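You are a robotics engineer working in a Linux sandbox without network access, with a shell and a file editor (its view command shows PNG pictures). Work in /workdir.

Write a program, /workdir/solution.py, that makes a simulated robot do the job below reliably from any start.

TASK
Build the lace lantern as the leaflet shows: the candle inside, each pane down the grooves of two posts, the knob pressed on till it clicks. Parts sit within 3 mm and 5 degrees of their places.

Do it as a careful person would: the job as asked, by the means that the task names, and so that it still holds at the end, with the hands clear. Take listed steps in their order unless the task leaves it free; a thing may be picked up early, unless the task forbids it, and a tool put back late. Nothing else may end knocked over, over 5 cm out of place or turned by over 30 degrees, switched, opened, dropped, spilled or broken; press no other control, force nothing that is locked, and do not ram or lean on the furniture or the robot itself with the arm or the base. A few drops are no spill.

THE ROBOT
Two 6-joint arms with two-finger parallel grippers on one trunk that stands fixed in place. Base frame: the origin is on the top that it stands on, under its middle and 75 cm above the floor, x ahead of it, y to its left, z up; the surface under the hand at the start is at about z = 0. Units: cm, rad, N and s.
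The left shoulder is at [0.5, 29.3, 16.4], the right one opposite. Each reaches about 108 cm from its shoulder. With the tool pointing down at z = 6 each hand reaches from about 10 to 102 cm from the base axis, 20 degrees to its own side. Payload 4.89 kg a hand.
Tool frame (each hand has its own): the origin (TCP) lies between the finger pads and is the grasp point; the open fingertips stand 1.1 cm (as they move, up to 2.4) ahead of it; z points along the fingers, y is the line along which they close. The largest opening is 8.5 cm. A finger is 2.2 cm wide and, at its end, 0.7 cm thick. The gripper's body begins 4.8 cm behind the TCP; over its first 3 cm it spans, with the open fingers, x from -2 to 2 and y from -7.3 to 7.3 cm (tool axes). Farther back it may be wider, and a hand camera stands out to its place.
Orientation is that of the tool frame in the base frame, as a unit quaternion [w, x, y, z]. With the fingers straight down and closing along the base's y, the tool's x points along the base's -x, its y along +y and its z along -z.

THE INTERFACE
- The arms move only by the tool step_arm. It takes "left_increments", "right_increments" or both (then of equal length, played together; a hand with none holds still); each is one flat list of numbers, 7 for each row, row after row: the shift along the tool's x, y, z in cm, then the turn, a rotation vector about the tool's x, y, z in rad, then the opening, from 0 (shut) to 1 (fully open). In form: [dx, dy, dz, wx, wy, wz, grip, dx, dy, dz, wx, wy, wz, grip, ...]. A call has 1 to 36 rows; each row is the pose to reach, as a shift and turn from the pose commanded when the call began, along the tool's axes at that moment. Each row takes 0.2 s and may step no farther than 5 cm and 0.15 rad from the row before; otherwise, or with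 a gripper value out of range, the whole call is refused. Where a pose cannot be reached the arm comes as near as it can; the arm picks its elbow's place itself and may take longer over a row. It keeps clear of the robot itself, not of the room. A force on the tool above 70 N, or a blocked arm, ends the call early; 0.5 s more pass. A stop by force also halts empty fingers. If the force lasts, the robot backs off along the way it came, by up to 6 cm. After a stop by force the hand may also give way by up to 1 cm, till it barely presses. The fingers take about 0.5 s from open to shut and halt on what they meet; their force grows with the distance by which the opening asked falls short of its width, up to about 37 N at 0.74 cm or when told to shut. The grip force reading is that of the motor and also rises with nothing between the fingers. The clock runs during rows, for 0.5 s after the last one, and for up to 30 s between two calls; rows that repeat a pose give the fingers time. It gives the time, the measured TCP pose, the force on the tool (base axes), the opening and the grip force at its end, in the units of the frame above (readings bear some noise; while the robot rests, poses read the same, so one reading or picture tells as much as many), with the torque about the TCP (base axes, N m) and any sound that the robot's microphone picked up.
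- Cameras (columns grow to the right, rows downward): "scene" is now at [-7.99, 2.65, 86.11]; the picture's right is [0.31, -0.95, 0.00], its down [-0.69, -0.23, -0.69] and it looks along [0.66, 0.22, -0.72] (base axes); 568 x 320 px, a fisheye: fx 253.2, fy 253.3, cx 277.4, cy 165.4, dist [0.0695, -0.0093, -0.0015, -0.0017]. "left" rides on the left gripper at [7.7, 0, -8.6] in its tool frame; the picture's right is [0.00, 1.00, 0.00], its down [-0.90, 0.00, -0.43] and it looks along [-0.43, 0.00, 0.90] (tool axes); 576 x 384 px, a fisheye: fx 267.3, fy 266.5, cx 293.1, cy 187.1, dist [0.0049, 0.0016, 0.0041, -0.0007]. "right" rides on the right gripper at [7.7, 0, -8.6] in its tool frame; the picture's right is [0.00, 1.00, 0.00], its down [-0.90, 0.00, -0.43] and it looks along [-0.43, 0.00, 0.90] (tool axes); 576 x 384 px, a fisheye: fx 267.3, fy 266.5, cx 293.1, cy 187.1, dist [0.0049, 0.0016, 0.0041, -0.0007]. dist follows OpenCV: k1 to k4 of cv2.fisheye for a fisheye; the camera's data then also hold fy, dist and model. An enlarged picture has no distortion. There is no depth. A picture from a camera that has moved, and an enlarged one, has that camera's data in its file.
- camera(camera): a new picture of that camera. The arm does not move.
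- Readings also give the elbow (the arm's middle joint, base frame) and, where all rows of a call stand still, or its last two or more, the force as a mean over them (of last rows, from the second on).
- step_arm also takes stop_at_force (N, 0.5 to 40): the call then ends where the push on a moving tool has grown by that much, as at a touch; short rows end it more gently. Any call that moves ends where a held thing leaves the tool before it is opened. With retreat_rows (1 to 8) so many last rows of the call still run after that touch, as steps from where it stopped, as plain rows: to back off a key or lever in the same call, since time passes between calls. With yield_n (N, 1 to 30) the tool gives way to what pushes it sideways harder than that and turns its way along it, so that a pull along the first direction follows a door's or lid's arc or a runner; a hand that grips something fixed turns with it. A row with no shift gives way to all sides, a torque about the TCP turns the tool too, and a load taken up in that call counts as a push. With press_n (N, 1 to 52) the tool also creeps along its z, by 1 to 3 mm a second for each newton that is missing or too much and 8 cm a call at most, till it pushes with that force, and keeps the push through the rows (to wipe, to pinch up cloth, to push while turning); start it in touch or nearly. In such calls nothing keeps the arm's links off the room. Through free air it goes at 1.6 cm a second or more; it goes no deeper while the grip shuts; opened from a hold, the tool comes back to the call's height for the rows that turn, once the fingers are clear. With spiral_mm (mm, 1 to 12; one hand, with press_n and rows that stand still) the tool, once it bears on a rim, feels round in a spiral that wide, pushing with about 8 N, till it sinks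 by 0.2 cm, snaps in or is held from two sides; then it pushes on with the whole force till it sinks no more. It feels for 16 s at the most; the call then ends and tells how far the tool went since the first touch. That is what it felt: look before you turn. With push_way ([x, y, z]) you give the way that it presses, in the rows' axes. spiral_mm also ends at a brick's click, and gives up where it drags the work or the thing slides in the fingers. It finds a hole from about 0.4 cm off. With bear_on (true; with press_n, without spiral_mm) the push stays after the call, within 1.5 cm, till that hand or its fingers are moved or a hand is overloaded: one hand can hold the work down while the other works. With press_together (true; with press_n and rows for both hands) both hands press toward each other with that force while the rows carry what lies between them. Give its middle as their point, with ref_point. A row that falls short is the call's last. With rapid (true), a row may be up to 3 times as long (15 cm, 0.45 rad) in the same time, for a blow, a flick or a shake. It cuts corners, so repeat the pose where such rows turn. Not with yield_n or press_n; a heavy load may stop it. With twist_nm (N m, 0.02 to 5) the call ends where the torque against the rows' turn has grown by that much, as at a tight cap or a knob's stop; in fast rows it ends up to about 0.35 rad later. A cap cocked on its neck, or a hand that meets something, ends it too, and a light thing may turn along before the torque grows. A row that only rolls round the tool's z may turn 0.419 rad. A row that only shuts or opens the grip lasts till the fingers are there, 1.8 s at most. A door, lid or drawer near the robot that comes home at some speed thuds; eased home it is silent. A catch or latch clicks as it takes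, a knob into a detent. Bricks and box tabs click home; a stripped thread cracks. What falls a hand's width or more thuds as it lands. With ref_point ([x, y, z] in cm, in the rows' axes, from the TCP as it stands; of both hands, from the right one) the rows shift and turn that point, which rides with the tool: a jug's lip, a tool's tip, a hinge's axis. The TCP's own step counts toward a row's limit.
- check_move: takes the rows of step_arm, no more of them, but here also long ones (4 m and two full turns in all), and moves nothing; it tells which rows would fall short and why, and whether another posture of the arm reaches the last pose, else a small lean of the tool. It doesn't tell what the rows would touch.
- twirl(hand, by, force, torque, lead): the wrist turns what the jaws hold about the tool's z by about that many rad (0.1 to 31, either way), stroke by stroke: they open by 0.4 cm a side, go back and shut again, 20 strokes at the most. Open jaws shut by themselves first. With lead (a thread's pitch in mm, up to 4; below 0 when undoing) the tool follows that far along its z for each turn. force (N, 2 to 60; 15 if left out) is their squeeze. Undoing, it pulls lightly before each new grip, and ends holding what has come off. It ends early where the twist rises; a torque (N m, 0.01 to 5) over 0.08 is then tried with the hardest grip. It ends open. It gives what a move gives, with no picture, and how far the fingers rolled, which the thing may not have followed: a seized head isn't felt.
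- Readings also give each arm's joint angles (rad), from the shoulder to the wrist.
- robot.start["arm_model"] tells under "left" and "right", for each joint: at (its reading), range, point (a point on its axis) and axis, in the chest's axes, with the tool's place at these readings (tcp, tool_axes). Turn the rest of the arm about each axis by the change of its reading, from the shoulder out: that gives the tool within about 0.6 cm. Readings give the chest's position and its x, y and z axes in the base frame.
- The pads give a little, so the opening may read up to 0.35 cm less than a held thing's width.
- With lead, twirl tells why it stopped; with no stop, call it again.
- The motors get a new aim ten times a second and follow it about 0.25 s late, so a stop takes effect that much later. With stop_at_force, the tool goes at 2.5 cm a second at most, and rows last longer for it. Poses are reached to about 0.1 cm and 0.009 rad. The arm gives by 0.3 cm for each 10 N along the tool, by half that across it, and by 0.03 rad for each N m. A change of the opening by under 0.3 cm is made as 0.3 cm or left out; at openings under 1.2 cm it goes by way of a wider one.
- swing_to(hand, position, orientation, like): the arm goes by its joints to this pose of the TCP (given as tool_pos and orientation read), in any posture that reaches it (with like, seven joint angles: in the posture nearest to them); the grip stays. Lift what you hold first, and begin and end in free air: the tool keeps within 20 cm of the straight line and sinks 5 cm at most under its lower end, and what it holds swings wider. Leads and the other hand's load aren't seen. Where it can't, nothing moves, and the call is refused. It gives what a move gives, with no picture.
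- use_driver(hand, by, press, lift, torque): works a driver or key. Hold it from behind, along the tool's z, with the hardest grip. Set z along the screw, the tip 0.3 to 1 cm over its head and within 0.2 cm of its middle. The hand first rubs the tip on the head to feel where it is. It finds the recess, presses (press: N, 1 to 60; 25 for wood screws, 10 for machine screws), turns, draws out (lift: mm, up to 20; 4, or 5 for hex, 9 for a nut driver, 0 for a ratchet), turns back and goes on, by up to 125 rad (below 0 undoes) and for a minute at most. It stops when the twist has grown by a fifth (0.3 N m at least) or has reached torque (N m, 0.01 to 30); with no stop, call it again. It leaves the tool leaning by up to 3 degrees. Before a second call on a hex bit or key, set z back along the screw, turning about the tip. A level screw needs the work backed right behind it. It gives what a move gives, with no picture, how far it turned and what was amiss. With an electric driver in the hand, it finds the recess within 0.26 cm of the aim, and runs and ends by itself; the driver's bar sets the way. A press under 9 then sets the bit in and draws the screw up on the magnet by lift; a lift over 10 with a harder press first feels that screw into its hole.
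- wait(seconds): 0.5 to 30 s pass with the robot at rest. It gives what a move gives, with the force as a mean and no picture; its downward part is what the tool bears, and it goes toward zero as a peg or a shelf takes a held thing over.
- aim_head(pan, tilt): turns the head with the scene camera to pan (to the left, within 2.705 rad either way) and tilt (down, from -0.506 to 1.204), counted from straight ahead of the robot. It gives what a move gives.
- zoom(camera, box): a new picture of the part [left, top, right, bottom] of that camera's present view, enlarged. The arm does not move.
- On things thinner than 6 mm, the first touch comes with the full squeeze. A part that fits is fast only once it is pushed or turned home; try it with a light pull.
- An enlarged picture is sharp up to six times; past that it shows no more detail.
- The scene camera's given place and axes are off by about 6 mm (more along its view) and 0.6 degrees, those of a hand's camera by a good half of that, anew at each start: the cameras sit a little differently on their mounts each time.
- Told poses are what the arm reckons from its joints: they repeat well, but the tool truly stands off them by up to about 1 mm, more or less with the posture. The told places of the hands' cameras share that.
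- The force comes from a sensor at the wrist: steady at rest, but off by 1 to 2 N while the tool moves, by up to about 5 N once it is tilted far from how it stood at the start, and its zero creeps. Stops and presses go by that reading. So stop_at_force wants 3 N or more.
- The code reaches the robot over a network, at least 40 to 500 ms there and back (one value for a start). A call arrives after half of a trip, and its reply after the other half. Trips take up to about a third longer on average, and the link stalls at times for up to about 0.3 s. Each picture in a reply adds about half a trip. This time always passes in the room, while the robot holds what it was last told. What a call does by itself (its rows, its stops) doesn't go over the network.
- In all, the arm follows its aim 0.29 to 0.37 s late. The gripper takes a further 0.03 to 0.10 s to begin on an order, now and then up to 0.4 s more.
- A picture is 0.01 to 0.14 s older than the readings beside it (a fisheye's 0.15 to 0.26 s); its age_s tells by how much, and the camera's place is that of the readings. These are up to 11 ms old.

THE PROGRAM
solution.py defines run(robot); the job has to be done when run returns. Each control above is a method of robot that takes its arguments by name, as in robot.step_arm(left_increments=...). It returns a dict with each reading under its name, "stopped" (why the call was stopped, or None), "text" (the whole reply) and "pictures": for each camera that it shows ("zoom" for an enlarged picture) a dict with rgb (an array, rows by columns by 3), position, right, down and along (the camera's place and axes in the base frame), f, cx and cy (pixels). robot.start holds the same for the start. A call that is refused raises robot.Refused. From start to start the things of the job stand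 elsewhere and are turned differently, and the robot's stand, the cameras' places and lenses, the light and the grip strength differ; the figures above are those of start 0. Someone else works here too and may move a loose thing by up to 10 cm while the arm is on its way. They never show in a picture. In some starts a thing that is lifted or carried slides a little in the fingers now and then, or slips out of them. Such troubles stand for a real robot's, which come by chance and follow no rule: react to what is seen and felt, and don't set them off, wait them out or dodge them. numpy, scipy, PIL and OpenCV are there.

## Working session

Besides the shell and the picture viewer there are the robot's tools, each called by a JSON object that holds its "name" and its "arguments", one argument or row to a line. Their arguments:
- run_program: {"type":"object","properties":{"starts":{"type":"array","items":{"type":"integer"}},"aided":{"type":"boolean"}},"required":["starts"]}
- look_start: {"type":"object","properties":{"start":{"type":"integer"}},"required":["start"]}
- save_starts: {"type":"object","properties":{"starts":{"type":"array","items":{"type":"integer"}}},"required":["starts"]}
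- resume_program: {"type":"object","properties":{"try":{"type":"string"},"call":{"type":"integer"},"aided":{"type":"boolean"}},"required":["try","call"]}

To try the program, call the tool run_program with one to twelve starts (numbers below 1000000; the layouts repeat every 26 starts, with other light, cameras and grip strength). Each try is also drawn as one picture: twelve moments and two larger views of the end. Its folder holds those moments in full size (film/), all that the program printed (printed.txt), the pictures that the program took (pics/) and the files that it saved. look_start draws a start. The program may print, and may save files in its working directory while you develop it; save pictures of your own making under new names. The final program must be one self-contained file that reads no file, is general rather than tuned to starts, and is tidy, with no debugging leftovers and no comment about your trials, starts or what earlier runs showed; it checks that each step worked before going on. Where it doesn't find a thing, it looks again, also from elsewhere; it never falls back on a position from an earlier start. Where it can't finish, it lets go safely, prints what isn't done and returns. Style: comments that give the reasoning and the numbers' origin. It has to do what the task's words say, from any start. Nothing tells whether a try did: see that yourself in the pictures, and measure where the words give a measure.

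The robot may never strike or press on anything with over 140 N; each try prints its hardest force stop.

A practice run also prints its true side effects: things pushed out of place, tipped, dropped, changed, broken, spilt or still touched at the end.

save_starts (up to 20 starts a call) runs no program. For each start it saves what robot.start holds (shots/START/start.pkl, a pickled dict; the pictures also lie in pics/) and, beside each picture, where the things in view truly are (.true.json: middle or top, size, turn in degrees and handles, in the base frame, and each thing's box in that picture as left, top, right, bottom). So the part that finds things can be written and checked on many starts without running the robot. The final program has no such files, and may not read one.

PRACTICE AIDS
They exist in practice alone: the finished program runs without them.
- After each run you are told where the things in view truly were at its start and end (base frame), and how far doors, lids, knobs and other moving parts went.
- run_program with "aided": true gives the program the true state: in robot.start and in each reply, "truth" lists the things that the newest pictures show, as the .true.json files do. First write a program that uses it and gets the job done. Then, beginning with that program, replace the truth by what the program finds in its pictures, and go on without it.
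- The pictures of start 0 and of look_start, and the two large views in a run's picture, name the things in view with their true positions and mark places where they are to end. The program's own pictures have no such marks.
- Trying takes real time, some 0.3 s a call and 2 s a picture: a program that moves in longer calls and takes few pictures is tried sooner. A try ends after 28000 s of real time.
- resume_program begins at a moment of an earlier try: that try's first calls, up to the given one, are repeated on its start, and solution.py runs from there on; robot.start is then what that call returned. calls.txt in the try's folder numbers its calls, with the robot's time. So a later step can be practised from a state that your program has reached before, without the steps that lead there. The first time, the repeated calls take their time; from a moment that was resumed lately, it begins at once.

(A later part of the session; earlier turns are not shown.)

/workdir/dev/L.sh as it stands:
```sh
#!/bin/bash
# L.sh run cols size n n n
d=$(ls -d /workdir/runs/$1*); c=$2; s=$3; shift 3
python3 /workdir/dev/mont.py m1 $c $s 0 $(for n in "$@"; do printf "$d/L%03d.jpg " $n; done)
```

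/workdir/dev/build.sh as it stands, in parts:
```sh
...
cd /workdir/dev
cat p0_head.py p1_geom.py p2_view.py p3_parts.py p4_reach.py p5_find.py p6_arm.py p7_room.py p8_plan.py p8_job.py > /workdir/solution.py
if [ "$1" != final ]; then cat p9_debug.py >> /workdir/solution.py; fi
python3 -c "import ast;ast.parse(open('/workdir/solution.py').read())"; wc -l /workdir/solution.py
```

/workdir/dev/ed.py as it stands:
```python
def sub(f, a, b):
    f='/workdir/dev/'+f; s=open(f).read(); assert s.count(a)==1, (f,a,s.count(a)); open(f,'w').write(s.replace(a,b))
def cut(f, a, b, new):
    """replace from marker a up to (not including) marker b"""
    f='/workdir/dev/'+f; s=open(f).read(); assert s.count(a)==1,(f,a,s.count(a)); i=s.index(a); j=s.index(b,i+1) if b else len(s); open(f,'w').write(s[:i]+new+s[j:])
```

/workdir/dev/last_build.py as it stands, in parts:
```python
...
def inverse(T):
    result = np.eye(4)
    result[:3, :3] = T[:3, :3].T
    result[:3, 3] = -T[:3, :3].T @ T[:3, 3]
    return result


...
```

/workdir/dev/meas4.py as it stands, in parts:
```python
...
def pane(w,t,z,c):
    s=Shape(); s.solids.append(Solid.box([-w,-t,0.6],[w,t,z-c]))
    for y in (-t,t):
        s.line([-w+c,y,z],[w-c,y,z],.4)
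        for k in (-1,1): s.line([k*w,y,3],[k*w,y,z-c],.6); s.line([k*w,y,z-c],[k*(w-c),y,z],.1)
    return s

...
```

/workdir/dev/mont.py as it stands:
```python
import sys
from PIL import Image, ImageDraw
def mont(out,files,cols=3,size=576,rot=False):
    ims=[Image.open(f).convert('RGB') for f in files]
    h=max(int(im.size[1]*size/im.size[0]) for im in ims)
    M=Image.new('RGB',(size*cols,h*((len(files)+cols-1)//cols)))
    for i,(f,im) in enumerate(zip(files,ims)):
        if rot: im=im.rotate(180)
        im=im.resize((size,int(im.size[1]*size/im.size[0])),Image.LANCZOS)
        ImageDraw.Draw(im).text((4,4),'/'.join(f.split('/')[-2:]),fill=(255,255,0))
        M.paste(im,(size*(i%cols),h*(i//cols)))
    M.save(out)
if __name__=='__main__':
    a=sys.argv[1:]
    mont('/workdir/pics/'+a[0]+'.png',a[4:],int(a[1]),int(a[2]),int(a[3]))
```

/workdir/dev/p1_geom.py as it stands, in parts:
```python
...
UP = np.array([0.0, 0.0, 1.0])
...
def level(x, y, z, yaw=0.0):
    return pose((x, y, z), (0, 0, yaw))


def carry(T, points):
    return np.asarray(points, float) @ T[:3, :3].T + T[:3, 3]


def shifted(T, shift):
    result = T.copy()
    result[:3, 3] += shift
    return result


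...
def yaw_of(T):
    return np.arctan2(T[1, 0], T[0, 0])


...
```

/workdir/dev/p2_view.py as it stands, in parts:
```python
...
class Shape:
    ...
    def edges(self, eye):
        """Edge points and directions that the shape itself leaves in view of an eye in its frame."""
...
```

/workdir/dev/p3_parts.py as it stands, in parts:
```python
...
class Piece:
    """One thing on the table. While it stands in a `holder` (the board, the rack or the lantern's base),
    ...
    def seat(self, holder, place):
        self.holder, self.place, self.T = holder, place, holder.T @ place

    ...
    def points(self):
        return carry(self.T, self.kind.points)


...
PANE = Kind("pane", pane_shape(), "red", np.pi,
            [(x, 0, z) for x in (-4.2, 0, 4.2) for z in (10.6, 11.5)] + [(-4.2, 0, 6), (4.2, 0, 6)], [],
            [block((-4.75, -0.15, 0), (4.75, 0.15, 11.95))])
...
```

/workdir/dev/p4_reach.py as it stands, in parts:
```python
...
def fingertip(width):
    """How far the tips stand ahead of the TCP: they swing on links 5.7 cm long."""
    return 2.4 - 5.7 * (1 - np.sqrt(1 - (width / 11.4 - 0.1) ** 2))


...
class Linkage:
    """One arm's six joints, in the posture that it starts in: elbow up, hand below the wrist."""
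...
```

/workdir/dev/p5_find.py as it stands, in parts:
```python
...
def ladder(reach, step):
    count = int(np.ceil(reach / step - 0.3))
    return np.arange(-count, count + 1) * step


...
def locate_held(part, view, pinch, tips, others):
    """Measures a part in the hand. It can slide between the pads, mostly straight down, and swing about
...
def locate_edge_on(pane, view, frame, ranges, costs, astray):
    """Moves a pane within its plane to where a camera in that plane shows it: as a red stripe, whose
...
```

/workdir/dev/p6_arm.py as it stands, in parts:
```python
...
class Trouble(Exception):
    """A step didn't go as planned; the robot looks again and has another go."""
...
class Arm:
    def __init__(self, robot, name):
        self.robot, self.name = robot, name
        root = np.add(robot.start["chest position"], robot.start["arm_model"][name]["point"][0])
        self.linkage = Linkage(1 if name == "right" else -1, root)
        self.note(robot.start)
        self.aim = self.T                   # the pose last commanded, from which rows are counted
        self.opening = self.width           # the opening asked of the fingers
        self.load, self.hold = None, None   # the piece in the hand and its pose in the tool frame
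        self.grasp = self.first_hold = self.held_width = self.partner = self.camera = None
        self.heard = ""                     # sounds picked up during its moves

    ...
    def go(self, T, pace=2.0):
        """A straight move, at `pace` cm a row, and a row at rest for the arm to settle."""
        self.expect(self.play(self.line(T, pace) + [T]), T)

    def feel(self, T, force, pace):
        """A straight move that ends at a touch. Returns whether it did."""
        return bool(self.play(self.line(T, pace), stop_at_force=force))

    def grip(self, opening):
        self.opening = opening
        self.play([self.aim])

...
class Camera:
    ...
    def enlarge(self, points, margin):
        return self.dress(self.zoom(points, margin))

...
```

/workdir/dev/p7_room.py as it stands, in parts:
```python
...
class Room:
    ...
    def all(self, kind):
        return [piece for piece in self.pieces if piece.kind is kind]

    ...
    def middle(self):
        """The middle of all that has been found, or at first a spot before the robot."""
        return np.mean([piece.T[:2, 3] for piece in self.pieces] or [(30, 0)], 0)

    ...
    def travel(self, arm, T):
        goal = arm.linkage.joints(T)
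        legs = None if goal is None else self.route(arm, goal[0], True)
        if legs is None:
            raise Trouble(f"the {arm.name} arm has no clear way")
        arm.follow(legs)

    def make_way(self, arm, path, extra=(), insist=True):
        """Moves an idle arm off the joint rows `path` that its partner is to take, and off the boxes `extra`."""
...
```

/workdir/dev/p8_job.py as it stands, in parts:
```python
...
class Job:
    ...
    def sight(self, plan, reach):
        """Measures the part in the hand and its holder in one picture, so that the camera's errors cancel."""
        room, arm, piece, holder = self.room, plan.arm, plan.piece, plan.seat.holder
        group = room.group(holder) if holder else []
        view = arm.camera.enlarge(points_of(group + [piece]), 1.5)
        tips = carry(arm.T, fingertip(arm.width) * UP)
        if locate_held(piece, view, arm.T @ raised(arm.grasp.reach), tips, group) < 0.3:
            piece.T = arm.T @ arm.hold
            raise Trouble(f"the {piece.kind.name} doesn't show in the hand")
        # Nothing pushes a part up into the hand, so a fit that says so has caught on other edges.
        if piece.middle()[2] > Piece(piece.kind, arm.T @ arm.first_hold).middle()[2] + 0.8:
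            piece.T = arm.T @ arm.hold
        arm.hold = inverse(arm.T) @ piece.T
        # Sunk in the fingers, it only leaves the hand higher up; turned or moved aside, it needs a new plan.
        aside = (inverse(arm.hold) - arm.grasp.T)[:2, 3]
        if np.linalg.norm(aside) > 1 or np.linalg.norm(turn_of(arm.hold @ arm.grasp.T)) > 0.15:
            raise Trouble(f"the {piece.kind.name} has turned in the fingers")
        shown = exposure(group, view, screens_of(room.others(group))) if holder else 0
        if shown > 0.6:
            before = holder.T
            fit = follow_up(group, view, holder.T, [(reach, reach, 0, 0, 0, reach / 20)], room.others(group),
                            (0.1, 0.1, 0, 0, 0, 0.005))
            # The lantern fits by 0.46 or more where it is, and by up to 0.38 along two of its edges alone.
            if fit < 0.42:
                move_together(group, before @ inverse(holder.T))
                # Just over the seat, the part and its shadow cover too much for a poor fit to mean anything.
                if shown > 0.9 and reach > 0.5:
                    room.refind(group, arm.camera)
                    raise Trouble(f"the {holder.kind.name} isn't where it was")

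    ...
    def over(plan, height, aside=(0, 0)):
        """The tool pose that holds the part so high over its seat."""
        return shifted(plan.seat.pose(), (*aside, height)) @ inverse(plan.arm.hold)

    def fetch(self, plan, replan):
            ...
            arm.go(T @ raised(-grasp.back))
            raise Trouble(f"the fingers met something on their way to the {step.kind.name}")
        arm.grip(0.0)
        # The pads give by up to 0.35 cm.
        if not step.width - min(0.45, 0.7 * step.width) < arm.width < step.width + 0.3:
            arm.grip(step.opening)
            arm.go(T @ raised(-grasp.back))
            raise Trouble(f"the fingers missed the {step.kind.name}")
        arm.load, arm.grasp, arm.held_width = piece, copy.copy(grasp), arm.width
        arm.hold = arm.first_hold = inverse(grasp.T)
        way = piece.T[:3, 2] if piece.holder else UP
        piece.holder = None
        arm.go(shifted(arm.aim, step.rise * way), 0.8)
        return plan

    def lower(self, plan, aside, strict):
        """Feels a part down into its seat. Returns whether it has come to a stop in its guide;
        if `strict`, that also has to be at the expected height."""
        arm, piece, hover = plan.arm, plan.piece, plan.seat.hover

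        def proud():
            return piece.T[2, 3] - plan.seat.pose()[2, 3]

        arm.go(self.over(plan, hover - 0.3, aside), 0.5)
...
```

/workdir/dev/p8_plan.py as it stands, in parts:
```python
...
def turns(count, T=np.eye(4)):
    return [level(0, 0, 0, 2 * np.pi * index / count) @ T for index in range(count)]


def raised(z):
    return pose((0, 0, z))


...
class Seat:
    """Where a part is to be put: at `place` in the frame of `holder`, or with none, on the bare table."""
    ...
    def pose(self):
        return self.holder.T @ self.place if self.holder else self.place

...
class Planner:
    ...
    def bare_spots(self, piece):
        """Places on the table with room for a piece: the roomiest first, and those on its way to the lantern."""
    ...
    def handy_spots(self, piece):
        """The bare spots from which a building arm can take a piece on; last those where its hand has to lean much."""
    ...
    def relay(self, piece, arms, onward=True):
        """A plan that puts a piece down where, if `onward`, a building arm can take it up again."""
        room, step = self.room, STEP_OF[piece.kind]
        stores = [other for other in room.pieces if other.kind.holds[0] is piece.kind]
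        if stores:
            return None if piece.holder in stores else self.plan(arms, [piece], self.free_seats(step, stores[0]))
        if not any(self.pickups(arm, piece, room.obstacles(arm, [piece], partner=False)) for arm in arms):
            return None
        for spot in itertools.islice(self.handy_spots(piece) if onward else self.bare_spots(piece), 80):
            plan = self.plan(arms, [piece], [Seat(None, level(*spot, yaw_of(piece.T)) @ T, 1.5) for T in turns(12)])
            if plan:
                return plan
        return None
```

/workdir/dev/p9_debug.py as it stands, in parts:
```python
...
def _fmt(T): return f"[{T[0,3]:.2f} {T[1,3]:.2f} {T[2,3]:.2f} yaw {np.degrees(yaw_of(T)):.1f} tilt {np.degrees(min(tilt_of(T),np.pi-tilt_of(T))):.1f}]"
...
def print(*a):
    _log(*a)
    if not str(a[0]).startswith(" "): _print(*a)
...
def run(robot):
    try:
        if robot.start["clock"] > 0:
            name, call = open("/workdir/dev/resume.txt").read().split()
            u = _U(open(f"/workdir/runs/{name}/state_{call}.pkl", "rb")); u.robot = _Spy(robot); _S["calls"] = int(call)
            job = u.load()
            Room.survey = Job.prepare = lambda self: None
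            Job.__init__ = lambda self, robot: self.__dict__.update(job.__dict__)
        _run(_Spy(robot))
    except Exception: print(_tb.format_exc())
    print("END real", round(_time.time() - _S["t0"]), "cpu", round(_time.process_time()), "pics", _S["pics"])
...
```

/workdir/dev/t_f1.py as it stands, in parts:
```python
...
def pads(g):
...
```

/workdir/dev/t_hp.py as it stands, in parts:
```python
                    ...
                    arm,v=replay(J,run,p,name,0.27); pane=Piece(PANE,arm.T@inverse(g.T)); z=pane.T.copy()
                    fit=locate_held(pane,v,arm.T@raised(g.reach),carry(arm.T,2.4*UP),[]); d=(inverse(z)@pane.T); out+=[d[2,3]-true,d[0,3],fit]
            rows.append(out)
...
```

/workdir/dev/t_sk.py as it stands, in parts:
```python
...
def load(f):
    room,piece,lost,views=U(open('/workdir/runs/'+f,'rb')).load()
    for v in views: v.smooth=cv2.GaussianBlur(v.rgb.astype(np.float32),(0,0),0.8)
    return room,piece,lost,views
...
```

View /workdir/pics/m1.png

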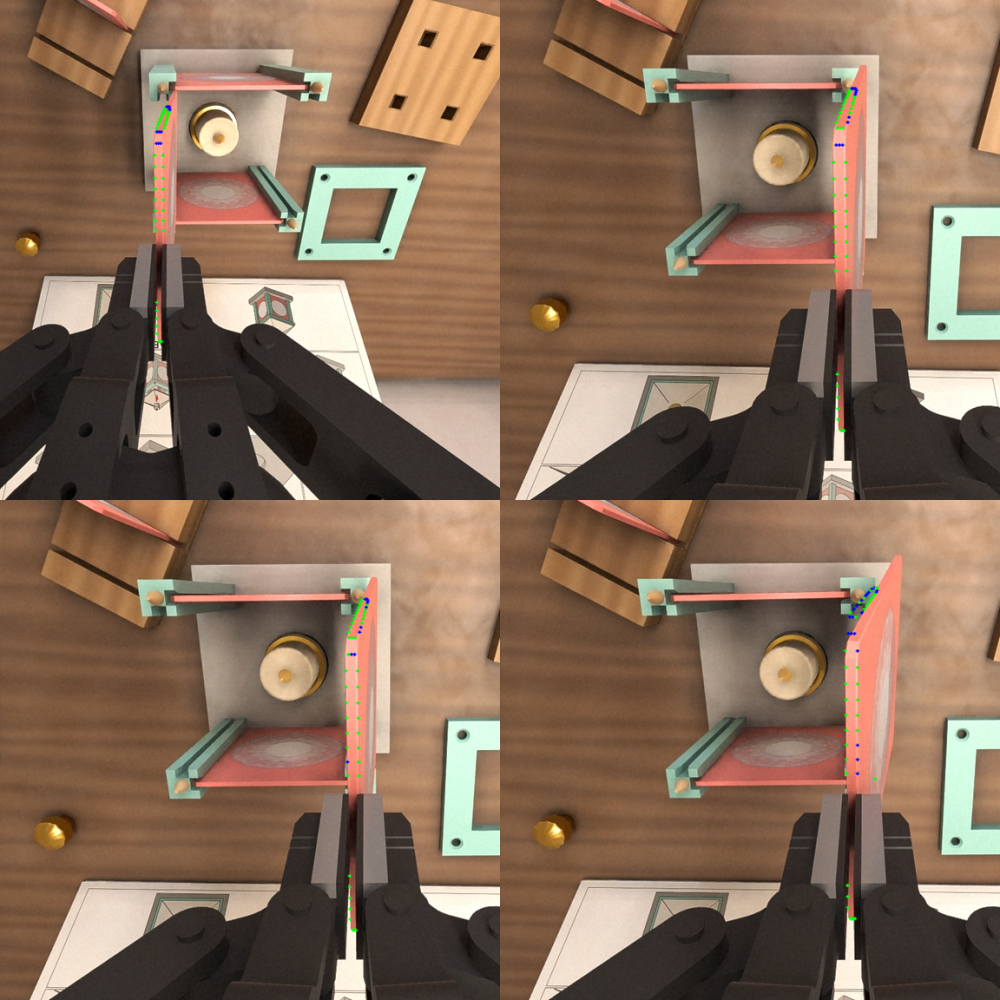

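```bash
cd /workdir/runs; python3 - <<'E'
import glob,re,numpy as np
fits=[];n=0
for f in sorted(glob.glob('0[123]*_start*/log.txt')):
    L=open(f).read()
    if 'DROP' in L or 'mount' not in L: continue
    n+=1; out=[]
    for m in re.finditer(r'e_held#\d+ p\d+ (\w+)x1 fit ([\d.]+).*? d \[\s*(\S+)\s+(\S+)\s+(\S+?)\s*\] \[\s*(\S+)\s+(\S+)',L):
        if m[1]=='pane' and f>'025': fits.append(float(m[2]))
        if m[1] in('pane','post','candle') and abs(float(m[5]))>0.9: out.append(f'{m[1]} {m[5]} sw{m[7]} f{m[2]}')
    out+=re.findall(r'the (?:pane|post|candle) (?:left the fingers|has slid)',L)
    if out: print(f[:-8],out)
print(n,np.percentile(fits,[0.5,1,2,5,50]))
E
```

```text
022_start18 ['the pane has slid', 'the pane has slid', 'the pane has slid']
022_start22 ['the pane has slid']
022_start6 ['the pane has slid', 'the pane has slid']
023_start15 ['pane 3.21 sw-57. f0.42']
023_start18 ['pane 3.58 sw-56. f0.28']
023_start20 ['pane 2.43 sw0. f0.69']
023_start28 ['candle 1.09 sw1. f0.50']
023_start30 ['pane 1.6 sw-8. f0.60']
023_start6 ['pane 3.49 sw-161. f0.25', 'pane 2.7 sw-111. f0.30', 'pane -0.98 sw-65. f0.39', 'pane 1.42 sw-7. f0.34']
025_start40 ['post 3.26 sw3. f0.62']
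028_start68 ['candle 0.91 sw1. f0.54']
029_start73 ['pane -0.97 sw34. f0.36', 'pane -0.96 sw8. f0.37']
029_start75 ['pane 1.24 sw7. f0.59']
030_start73 ['pane 2.41 sw-56. f0.48']
030_start88 ['post 1.19 sw2. f0.67']
030_start89 ['pane 3.26 sw7. f0.70']
033_start103 ['pane 3.57 sw-144. f0.48']
033_start117 ['pane 2.48 sw13. f0.65']
033_start97 ['pane 1.86 sw6. f0.61']
113 [0.3492 0.3792 0.41   0.5    0.66  ]
```

```bash
cd /workdir/runs; grep "e_held.*panex1 fit 0\.[0-4]" 02[6-9]*/log.txt 03*/log.txt | sed 's/log.txt//; s/->.*//' | cut -c1-130; grep -c "e_held.*panex1" 02[6-9]*/log.txt 03*/log.txt | awk -F: '{s+=$2} END{print s}'
```

```text
026_start25/: 272.1 c203   e_held#75 p70 panex1 fit 0.43 col 0.78 d [0.65 0.03 0.16] [ -5. 129.  -1.] 
026_start25/: 276.4 c206   e_held#77 p71 panex1 fit 0.43 col 0.78 d [-0.   -0.   -0.03] [ 1. -1. -1.] 
026_start25/: 297.9 c213   e_held#79 p72 panex1 fit 0.46 col 0.78 d [ 0.08 -0.03 -0.04] [ 1. 10. -2.] 
026_start25/: 334.7 c234   e_held#85 p76 panex1 fit 0.46 col 0.89 d [1.45 0.01 0.59] [  4. 239.  -8.] 
026_start25/: 337.9 c237   e_held#86 p77 panex1 fit 0.45 col 0.89 d [-0.02  0.    0.01] [-1. -0. -1.] 
026_start25/: 342.5 c240   e_held#88 p78 panex1 fit 0.44 col 0.89 d [-0.   -0.01 -0.  ] [1. 0. 1.] 
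026_start25/: 364.3 c247   e_held#90 p79 panex1 fit 0.47 col 0.89 d [ 0.14 -0.02 -0.2 ] [ 1. 33. -5.] 
026_start25/: 386.0 c254   e_held#92 p80 panex1 fit 0.44 col 0.89 d [ 0.18  0.   -0.27] [-3. 25.  1.] 
026_start25/: 408.0 c261   e_held#94 p81 panex1 fit 0.46 col 0.89 d [ 0.13  0.   -0.14] [0. 9. 1.] 
026_start25/: 429.7 c268   e_held#96 p82 panex1 fit 0.49 col 0.89 d [ 0.06 -0.01 -0.22] [-1. 31. -2.] 
026_start25/: 536.2 c306   e_held#108 p88 panex1 fit 0.49 col 0.89 d [-0.03  0.01  0.36] [  1. -40.  -4.] 
026_start25/: 540.9 c309   e_held#110 p89 panex1 fit 0.48 col 0.78 d [-0.03  0.   -0.  ] [ 1. -6.  1.] 
026_start25/: 562.2 c316   e_held#112 p90 panex1 fit 0.47 col 0.89 d [ 0.01 -0.01 -0.02] [ 0.  1. -0.] 
026_start25/: 583.7 c323   e_held#114 p91 panex1 fit 0.47 col 0.89 d [ 0.03 -0.01 -0.02] [1. 2. 0.] 
026_start25/: 605.2 c330   e_held#116 p92 panex1 fit 0.48 col 0.89 d [ 0.02 -0.02 -0.04] [ 1.  2. -0.] 
026_start25/: 626.8 c337   e_held#118 p93 panex1 fit 0.48 col 0.78 d [ 0.02  0.   -0.03] [-1.  2.  1.] 
026_start25/: 648.5 c344   e_held#120 p94 panex1 fit 0.48 col 0.86 d [ 0.04  0.02 -0.03] [-1.  2. -1.] 
026_start25/: 669.9 c351   e_held#122 p95 panex1 fit 0.46 col 0.78 d [-0.01  0.01 -0.02] [ 0.  1. -1.] 
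029_start73/: 274.7 c203   e_held#84 p70 panex1 fit 0.46 col 0.79 d [ 0.07 -0.03 -0.61] [ 2. 13.  6.] 
029_start73/: 319.7 c220   e_held#90 p73 panex1 fit 0.46 col 0.79 d [ 0.04 -0.04 -0.46] [-0. 10.  4.] 
029_start73/: 339.0 c227   e_held#92 p74 panex1 fit 0.36 col 0.68 d [ 0.08  0.02 -0.97] [ 2. 34.  0.] 
029_start73/: 356.2 c233   e_held#94 p75 panex1 fit 0.44 col 0.50 d [-0.08  0.   -0.84] [ 0. -0. -3.] 
029_start73/: 373.5 c239   e_held#96 p76 panex1 fit 0.42 col 0.40 d [-0.04 -0.   -0.35] [ 3. 38.  7.] 
029_start73/: 390.0 c245   e_held#98 p77 panex1 fit 0.38 col 0.40 d [ 0.18  0.01 -0.04] [-1.  9. -7.] 
029_start73/: 406.5 c251   e_held#100 p78 panex1 fit 0.38 col 0.40 d [-0.01 -0.01  0.01] [1. 8. 2.] 
029_start73/: 423.2 c257   e_held#102 p79 panex1 fit 0.41 col 0.30 d [ 0.07 -0.   -0.02] [-3. 16. -3.] 
029_start73/: 437.7 c262   e_held#104 p80 panex1 fit 0.33 col 0.21 d [ 0.21  0.   -0.02] [-2.  8. -4.] 
029_start73/: 458.6 c270   e_held#106 p81 panex1 fit 0.40 col 0.33 d [ 0.36 -0.02  0.18] [ -3.   2. -15.] 
029_start73/: 464.2 c275   e_held#108 p82 panex1 fit 0.37 col 0.20 d [-0.1   0.02 -0.96] [-1.  8. -2.] 
029_start73/: 472.2 c280   e_held#110 p83 panex1 fit 0.34 col 0.40 d [-0.11 -0.03 -0.59] [ 3. -1. -5.] 
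029_start73/: 483.8 c287   e_held#112 p84 panex1 fit 0.31 col 0.40 d [-0.01  0.01  0.06] [-0. -1.  7.] 
030_start73/: 382.6 c264   e_held#105 p84 panex1 fit 0.48 col 0.86 d [ 0.37 -0.01  2.41] [  7. -56.  -0.] 
030_start73/: 386.0 c267   e_held#107 p85 panex1 fit 0.47 col 0.76 d [-0.03  0.01  0.03] [-0.  1.  2.] 
030_start73/: 406.7 c274   e_held#109 p86 panex1 fit 0.49 col 0.83 d [-0.03 -0.01  0.01] [-1.  0.  1.] 
033_start103/: 357.2 c241   e_held#93 p78 panex1 fit 0.48 col 0.87 d [ 0.07 -0.01  3.57] [  -0. -144.   -7.] 
033_start103/: 373.2 c252   e_held#98 p81 panex1 fit 0.41 col 0.78 d [-0.65 -0.04  0.78] [  0. -65.   7.] 
498
```

```bash
cd /workdir/dev; cp old6/p5_find.py old6/p9_debug.py .; sed -i 's/arm.T@raised(g.reach),carry(arm.T,2.4\*UP),\[\])/arm.T@raised(g.reach),[])/' t_hp.py; cat > e7.py <<'E'
from ed import *
cut('p8_job.py','''        tips = carry(arm.T, fingertip(arm.width) * UP)''','''        # Sunk in the fingers, it only''','''        fit = locate_held(piece, view, arm.T @ raised(arm.grasp.reach), group)
        sunk = (Piece(piece.kind, arm.T @ arm.first_hold).middle() - piece.middle())[2]
        # Caught by its rim alone, a pane also rolls about the fingertips, which can't be measured edge on.
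        if piece.kind is PANE and (sunk > 3 or fit < 0.45) and not arm.regripped:
            self.regrip(arm)
            raise Trouble("the pane had slid too far in the fingers")
        if fit < 0.3:
            piece.T = arm.T @ arm.hold
            raise Trouble(f"the {piece.kind.name} doesn't show in the hand")
        # Nothing pushes a part up into the hand, so a fit that says so has caught on other edges.
        if sunk < -0.8:
            piece.T = arm.T @ arm.hold
        arm.hold = inverse(arm.T) @ piece.T
''')
sub('p8_job.py','''    def lower(self, plan, aside, strict):''','''    def regrip(self, arm):
        """Takes a full hold of a pane again. It is stood on the table, where it rights itself, and the
        fingers, just open, slide down over it."""
        pane, proper, arm.regripped = arm.load, arm.first_hold, True
        arm.hold = proper @ raised(-3.8)        # as low as it can hang
        pane.T = arm.T @ arm.hold
        plan = self.planner.to_table(pane, [arm], self.planner.bare_spots(pane))
        if plan is None:
            return
        self.room.make_way(arm.partner, plan.path)
        self.room.travel(arm, self.over(plan, 2.5))
        arm.hold = proper
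        # Pushing with 12 N, the hand springs down by 0.4 cm as the grip eases, which keeps the rim between the pads.
        arm.feel(self.over(plan, -0.5), 12, 0.3)
        arm.opening = 1.4
        if all(arm.feel(self.over(plan, 0), 8, 0.3) for _ in range(3)):
            arm.hold = inverse(arm.T) @ shifted(pane.T, -pane.T[2, 3] * UP)
        arm.grip(0.0)
        locate_edge_on(pane, arm.camera.enlarge(pane.points(), 2.5), pane.T, [ladder(2.5, 0.05), [0], [0]], (0.02, 0, 0), 0)
        arm.hold = arm.first_hold = inverse(arm.T) @ pane.T
        print(f"   regripped at {_fmt(pane.T)} meant {_fmt(plan.seat.pose())} width {arm.width}")
        arm.go(shifted(arm.aim, 3 * UP), 0.8)

    def lower(self, plan, aside, strict):''')
sub('p8_job.py','arm.load, arm.grasp, arm.held_width = piece, copy.copy(grasp), arm.width','arm.load, arm.grasp, arm.held_width, arm.regripped = piece, copy.copy(grasp), arm.width, False')
sub('p6_arm.py','''        self.heard = ""''','''        self.regripped = False              # whether it has already taken a new hold of its load
        self.heard = ""''')
cut('p8_plan.py','''        for spot in itertools.islice(self.handy_spots(piece) if onward''',None,'''        return self.to_table(piece, arms, self.handy_spots(piece) if onward else self.bare_spots(piece))

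    def to_table(self, piece, arms, spots):
        """A plan that puts a piece down on the first of the spots that an arm can bring it to, or None."""
        for spot in itertools.islice(spots, 80):
            plan = self.plan(arms, [piece], [Seat(None, level(*spot, yaw_of(piece.T)) @ T, 1.5) for T in turns(12)])
            if plan:
                return plan
        return None
''')
sub('p9_debug.py','''            job = u.load()
''','''            job = u.load()
            for a in job.room.arms: a.linkage = Linkage(a.linkage.side, a.linkage.root); a.regripped = getattr(a, "regripped", False)
''')
E
python3 e7.py; ./build.sh; echo "033_start103 241" > resume.txt; sed -n 241,243p ../runs/033_start103/calls.txt | cut -c1-100
```

```text
2602 /workdir/solution.py
241 357.4 s zoom
242 358.1 s check_move
243 360.1 s step_arm
```

{"name": "resume_program", "arguments": {
  "try": "033_start103",
  "call": 241
}}

```text
start 103: the program ran to its end; ended at 544 s after 115 calls; force stops 0; side effects: none; picture: runs/034_start103/film.png
truly, at the start (base frame, cm): lantern base middle [23.4, -4.2, 1.1], turned -79.0 degrees; candle cup middle [-8.2, 20.3, 0.9], turned -53.0 degrees; flameless candle middle [16.5, 37.4, 3.2], turned -68.0 degrees; corner post middle [11.3, 20.2, 8.0], turned -90.0 degrees; lace pane middle [7.5, -12.3, 6.6], turned -108.0 degrees; corner post middle [17.3, 20.1, 8.0], turned 0.0 degrees; lace pane middle [11.6, -13.7, 6.6], turned -108.0 degrees; corner post middle [11.3, 14.2, 8.0], turned -90.0 degrees; lace pane middle [14.4, -18.8, 6.6], turned -108.0 degrees; corner post middle [17.3, 14.1, 8.0], turned 180.0 degrees; lace pane middle [19.0, -19.4, 6.6], turned -108.0 degrees; top frame middle [31.1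, 16.6, 0.6], turned -79.0 degrees; lantern roof middle [33.4, -37.7, 3.5], turned 100.0 degrees; roof knob middle [42.4, -23.6, 1.6], turned 64.0 degrees; leaflet middle [54.1, 0.5, 13.3], turned -80.0 degrees; post board middle [14.3, 17.1, 1.1], turned -90.0 degrees
truly, at the end (base frame, cm): lantern base middle [23.4, -4.2, 1.1], turned -79.0 degrees; flameless candle middle [23.5, -4.2, 5.6], turned -57.0 degrees; corner post middle [17.3, -0.1, 8.0], turned -79.0 degrees; corner post middle [19.3, -10.3, 8.0], turned 11.0 degrees; lace pane middle [28.6, -3.3, 8.2], turned -79.0 degrees; corner post middle [29.6, -8.3, 8.0], turned 101.0 degrees; lace pane middle [24.4, -9.3, 8.2], turned -169.0 degrees; corner post middle [27.6, 1.9, 8.0], turned -169.0 degrees; lace pane middle [18.4, -5.2, 8.2], turned -79.0 degrees; top frame middle [23.5, -4.2, 14.8], turned -79.0 degrees; lantern roof middle [23.5, -4.2, 18.1], turned -169.0 degrees; roof knob middle [23.5, -4.2, 22.2], turned 105.0 degrees; pane rack middle [13.0, -17.0, 1.5], turned -108.0 degrees; leaflet middle [54.1, 0.5, 13.3], turned -80.0 degrees; post board middle [14.3, 17.2, 1.1], turned -90.0 degrees
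Trying again: the pane had slid too far in the fingers.
The lantern is built, and the knob has clicked.
END real 266 cpu 15 pics 25
```

```bash
cd /workdir/dev; head -24 ../runs/034_start103/log.txt | cut -c1-190; ./L.sh 034_start103 3 420 1 2 4
```

```text
   0.0 c241 STATE pane
   0.0 c241 deliver pane right to base width 0.28 [23.71 1.13 16.16 yaw -169.3 tilt 8.2]
 359.5 c244   e_held#1 p1 panex1 fit 0.55 col 0.77 d [-0.21  0.02  0.21] [ -0. -21.   0.] -> [22.70 0.92 18.67 yaw 11.2 tilt 1.0]
 371.9 c250    regripped at [23.22 34.68 -0.02 yaw 40.6 tilt 0.3] meant [23.50 35.00 0.00 yaw 40.8 tilt 0.0] width 0.28
 373.9 c251 Trying again: the pane had slid too far in the fingers.
 373.9 c251 STATE pane
 373.9 c251 deliver pane right to base width 0.28 [22.01 0.79 12.68 yaw 11.1 tilt 0.0]
 379.2 c254   e_held#2 p3 panex1 fit 0.63 col 0.78 d [ 0.02  0.   -0.  ] [ 1.  3. -6.] -> [22.62 0.86 18.96 yaw -168.5 tilt 0.3]
 379.2 c254   low_up#3 p3 basex9 fit 0.72 col 0.72 d [0.08 0.07 0.  ] [0. 0. 3.] -> [23.57 -4.13 0.00 yaw 11.3 tilt 0.0]
 383.9 c257   e_held#4 p4 panex1 fit 0.64 col 0.89 d [-0.02 -0.01 -0.03] [-1. -2.  1.] -> [22.53 0.92 15.99 yaw -168.8 tilt 0.3]
 383.9 c257   low_up#5 p4 basex9 fit 0.71 col 0.65 d [-0.07  0.01  0.  ] [ 0.  0. -5.] -> [23.50 -4.14 0.00 yaw 11.0 tilt 0.0]
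 397.6 c261    touched pane proud 0.02 aside (0, 0) force [-0.5 -0.6  0.5]
 401.0 c264   low_up#6 p5 basex10 fit 0.65 col 0.53 d [-0.01 -0.06  0.  ] [0. 0. 0.] -> [23.50 -4.20 0.00 yaw 11.0 tilt 0.0]
 401.0 c264   low_up#7 p5 panex1 fit 0.75 col 0.50 d [-0.    0.02  0.03] [-4.  1. -4.] -> [22.50 0.90 2.23 yaw -169.2 tilt 0.2]
 401.0 c264    confirm pane fit 0.75 True col 0.50
 401.0 c264 STATE pane
 401.0 c264 fetch pane right [14.29 -18.78 11.17 yaw -108.1 tilt 3.1]
 406.1 c267   anding#8 p6 pane rackx2 fit 0.70 col 0.33 d [ 0.03  0.11 -0.01] [ 0.  0. -2.] -> [12.94 -16.94 -0.01 yaw 72.0 tilt 0.0]
 409.6 c270   stored#9 p7 panex1 fit 0.60 col 0.67 d [ 0.29  0.   -0.03] [-1. -2.  2.] -> [14.86 -18.64 0.65 yaw 72.0 tilt 3.2]
 417.2 c274 deliver pane right to base width 0.28 [24.49 -9.30 12.68 yaw -169.0 tilt 0.0]
 421.1 c277   e_held#10 p8 panex1 fit 0.60 col 0.67 d [ 0.27 -0.02  0.1 ] [ 2. 14.  1.] -> [24.18 -9.35 18.82 yaw 11.1 tilt 0.5]
 421.1 c277   low_up#11 p8 basex10 fit 0.74 col 0.63 d [-0.06 -0.02  0.  ] [0. 0. 2.] -> [23.45 -4.23 0.00 yaw 11.1 tilt 0.0]
 425.7 c280   e_held#12 p9 panex1 fit 0.63 col 0.67 d [-0.01 -0.01 -0.01] [ 0. -1.  1.] -> [24.45 -9.39 15.94 yaw 11.1 tilt 0.1]
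 425.7 c280   low_up#13 p9 basex10 fit 0.71 col 0.61 d [-0.01 -0.01  0.  ] [ 0.  0. -1.] -> [23.43 -4.24 0.00 yaw 11.1 tilt 0.0]
```

View /workdir/pics/m1.png

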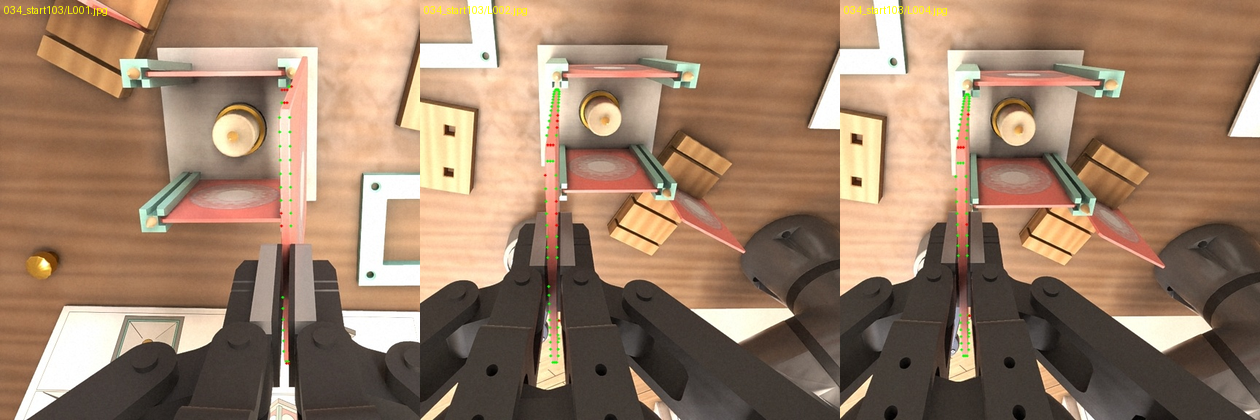

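```bash
cd /workdir/dev; rm -f resume.txt drop.txt
```

```text
(no output)
```

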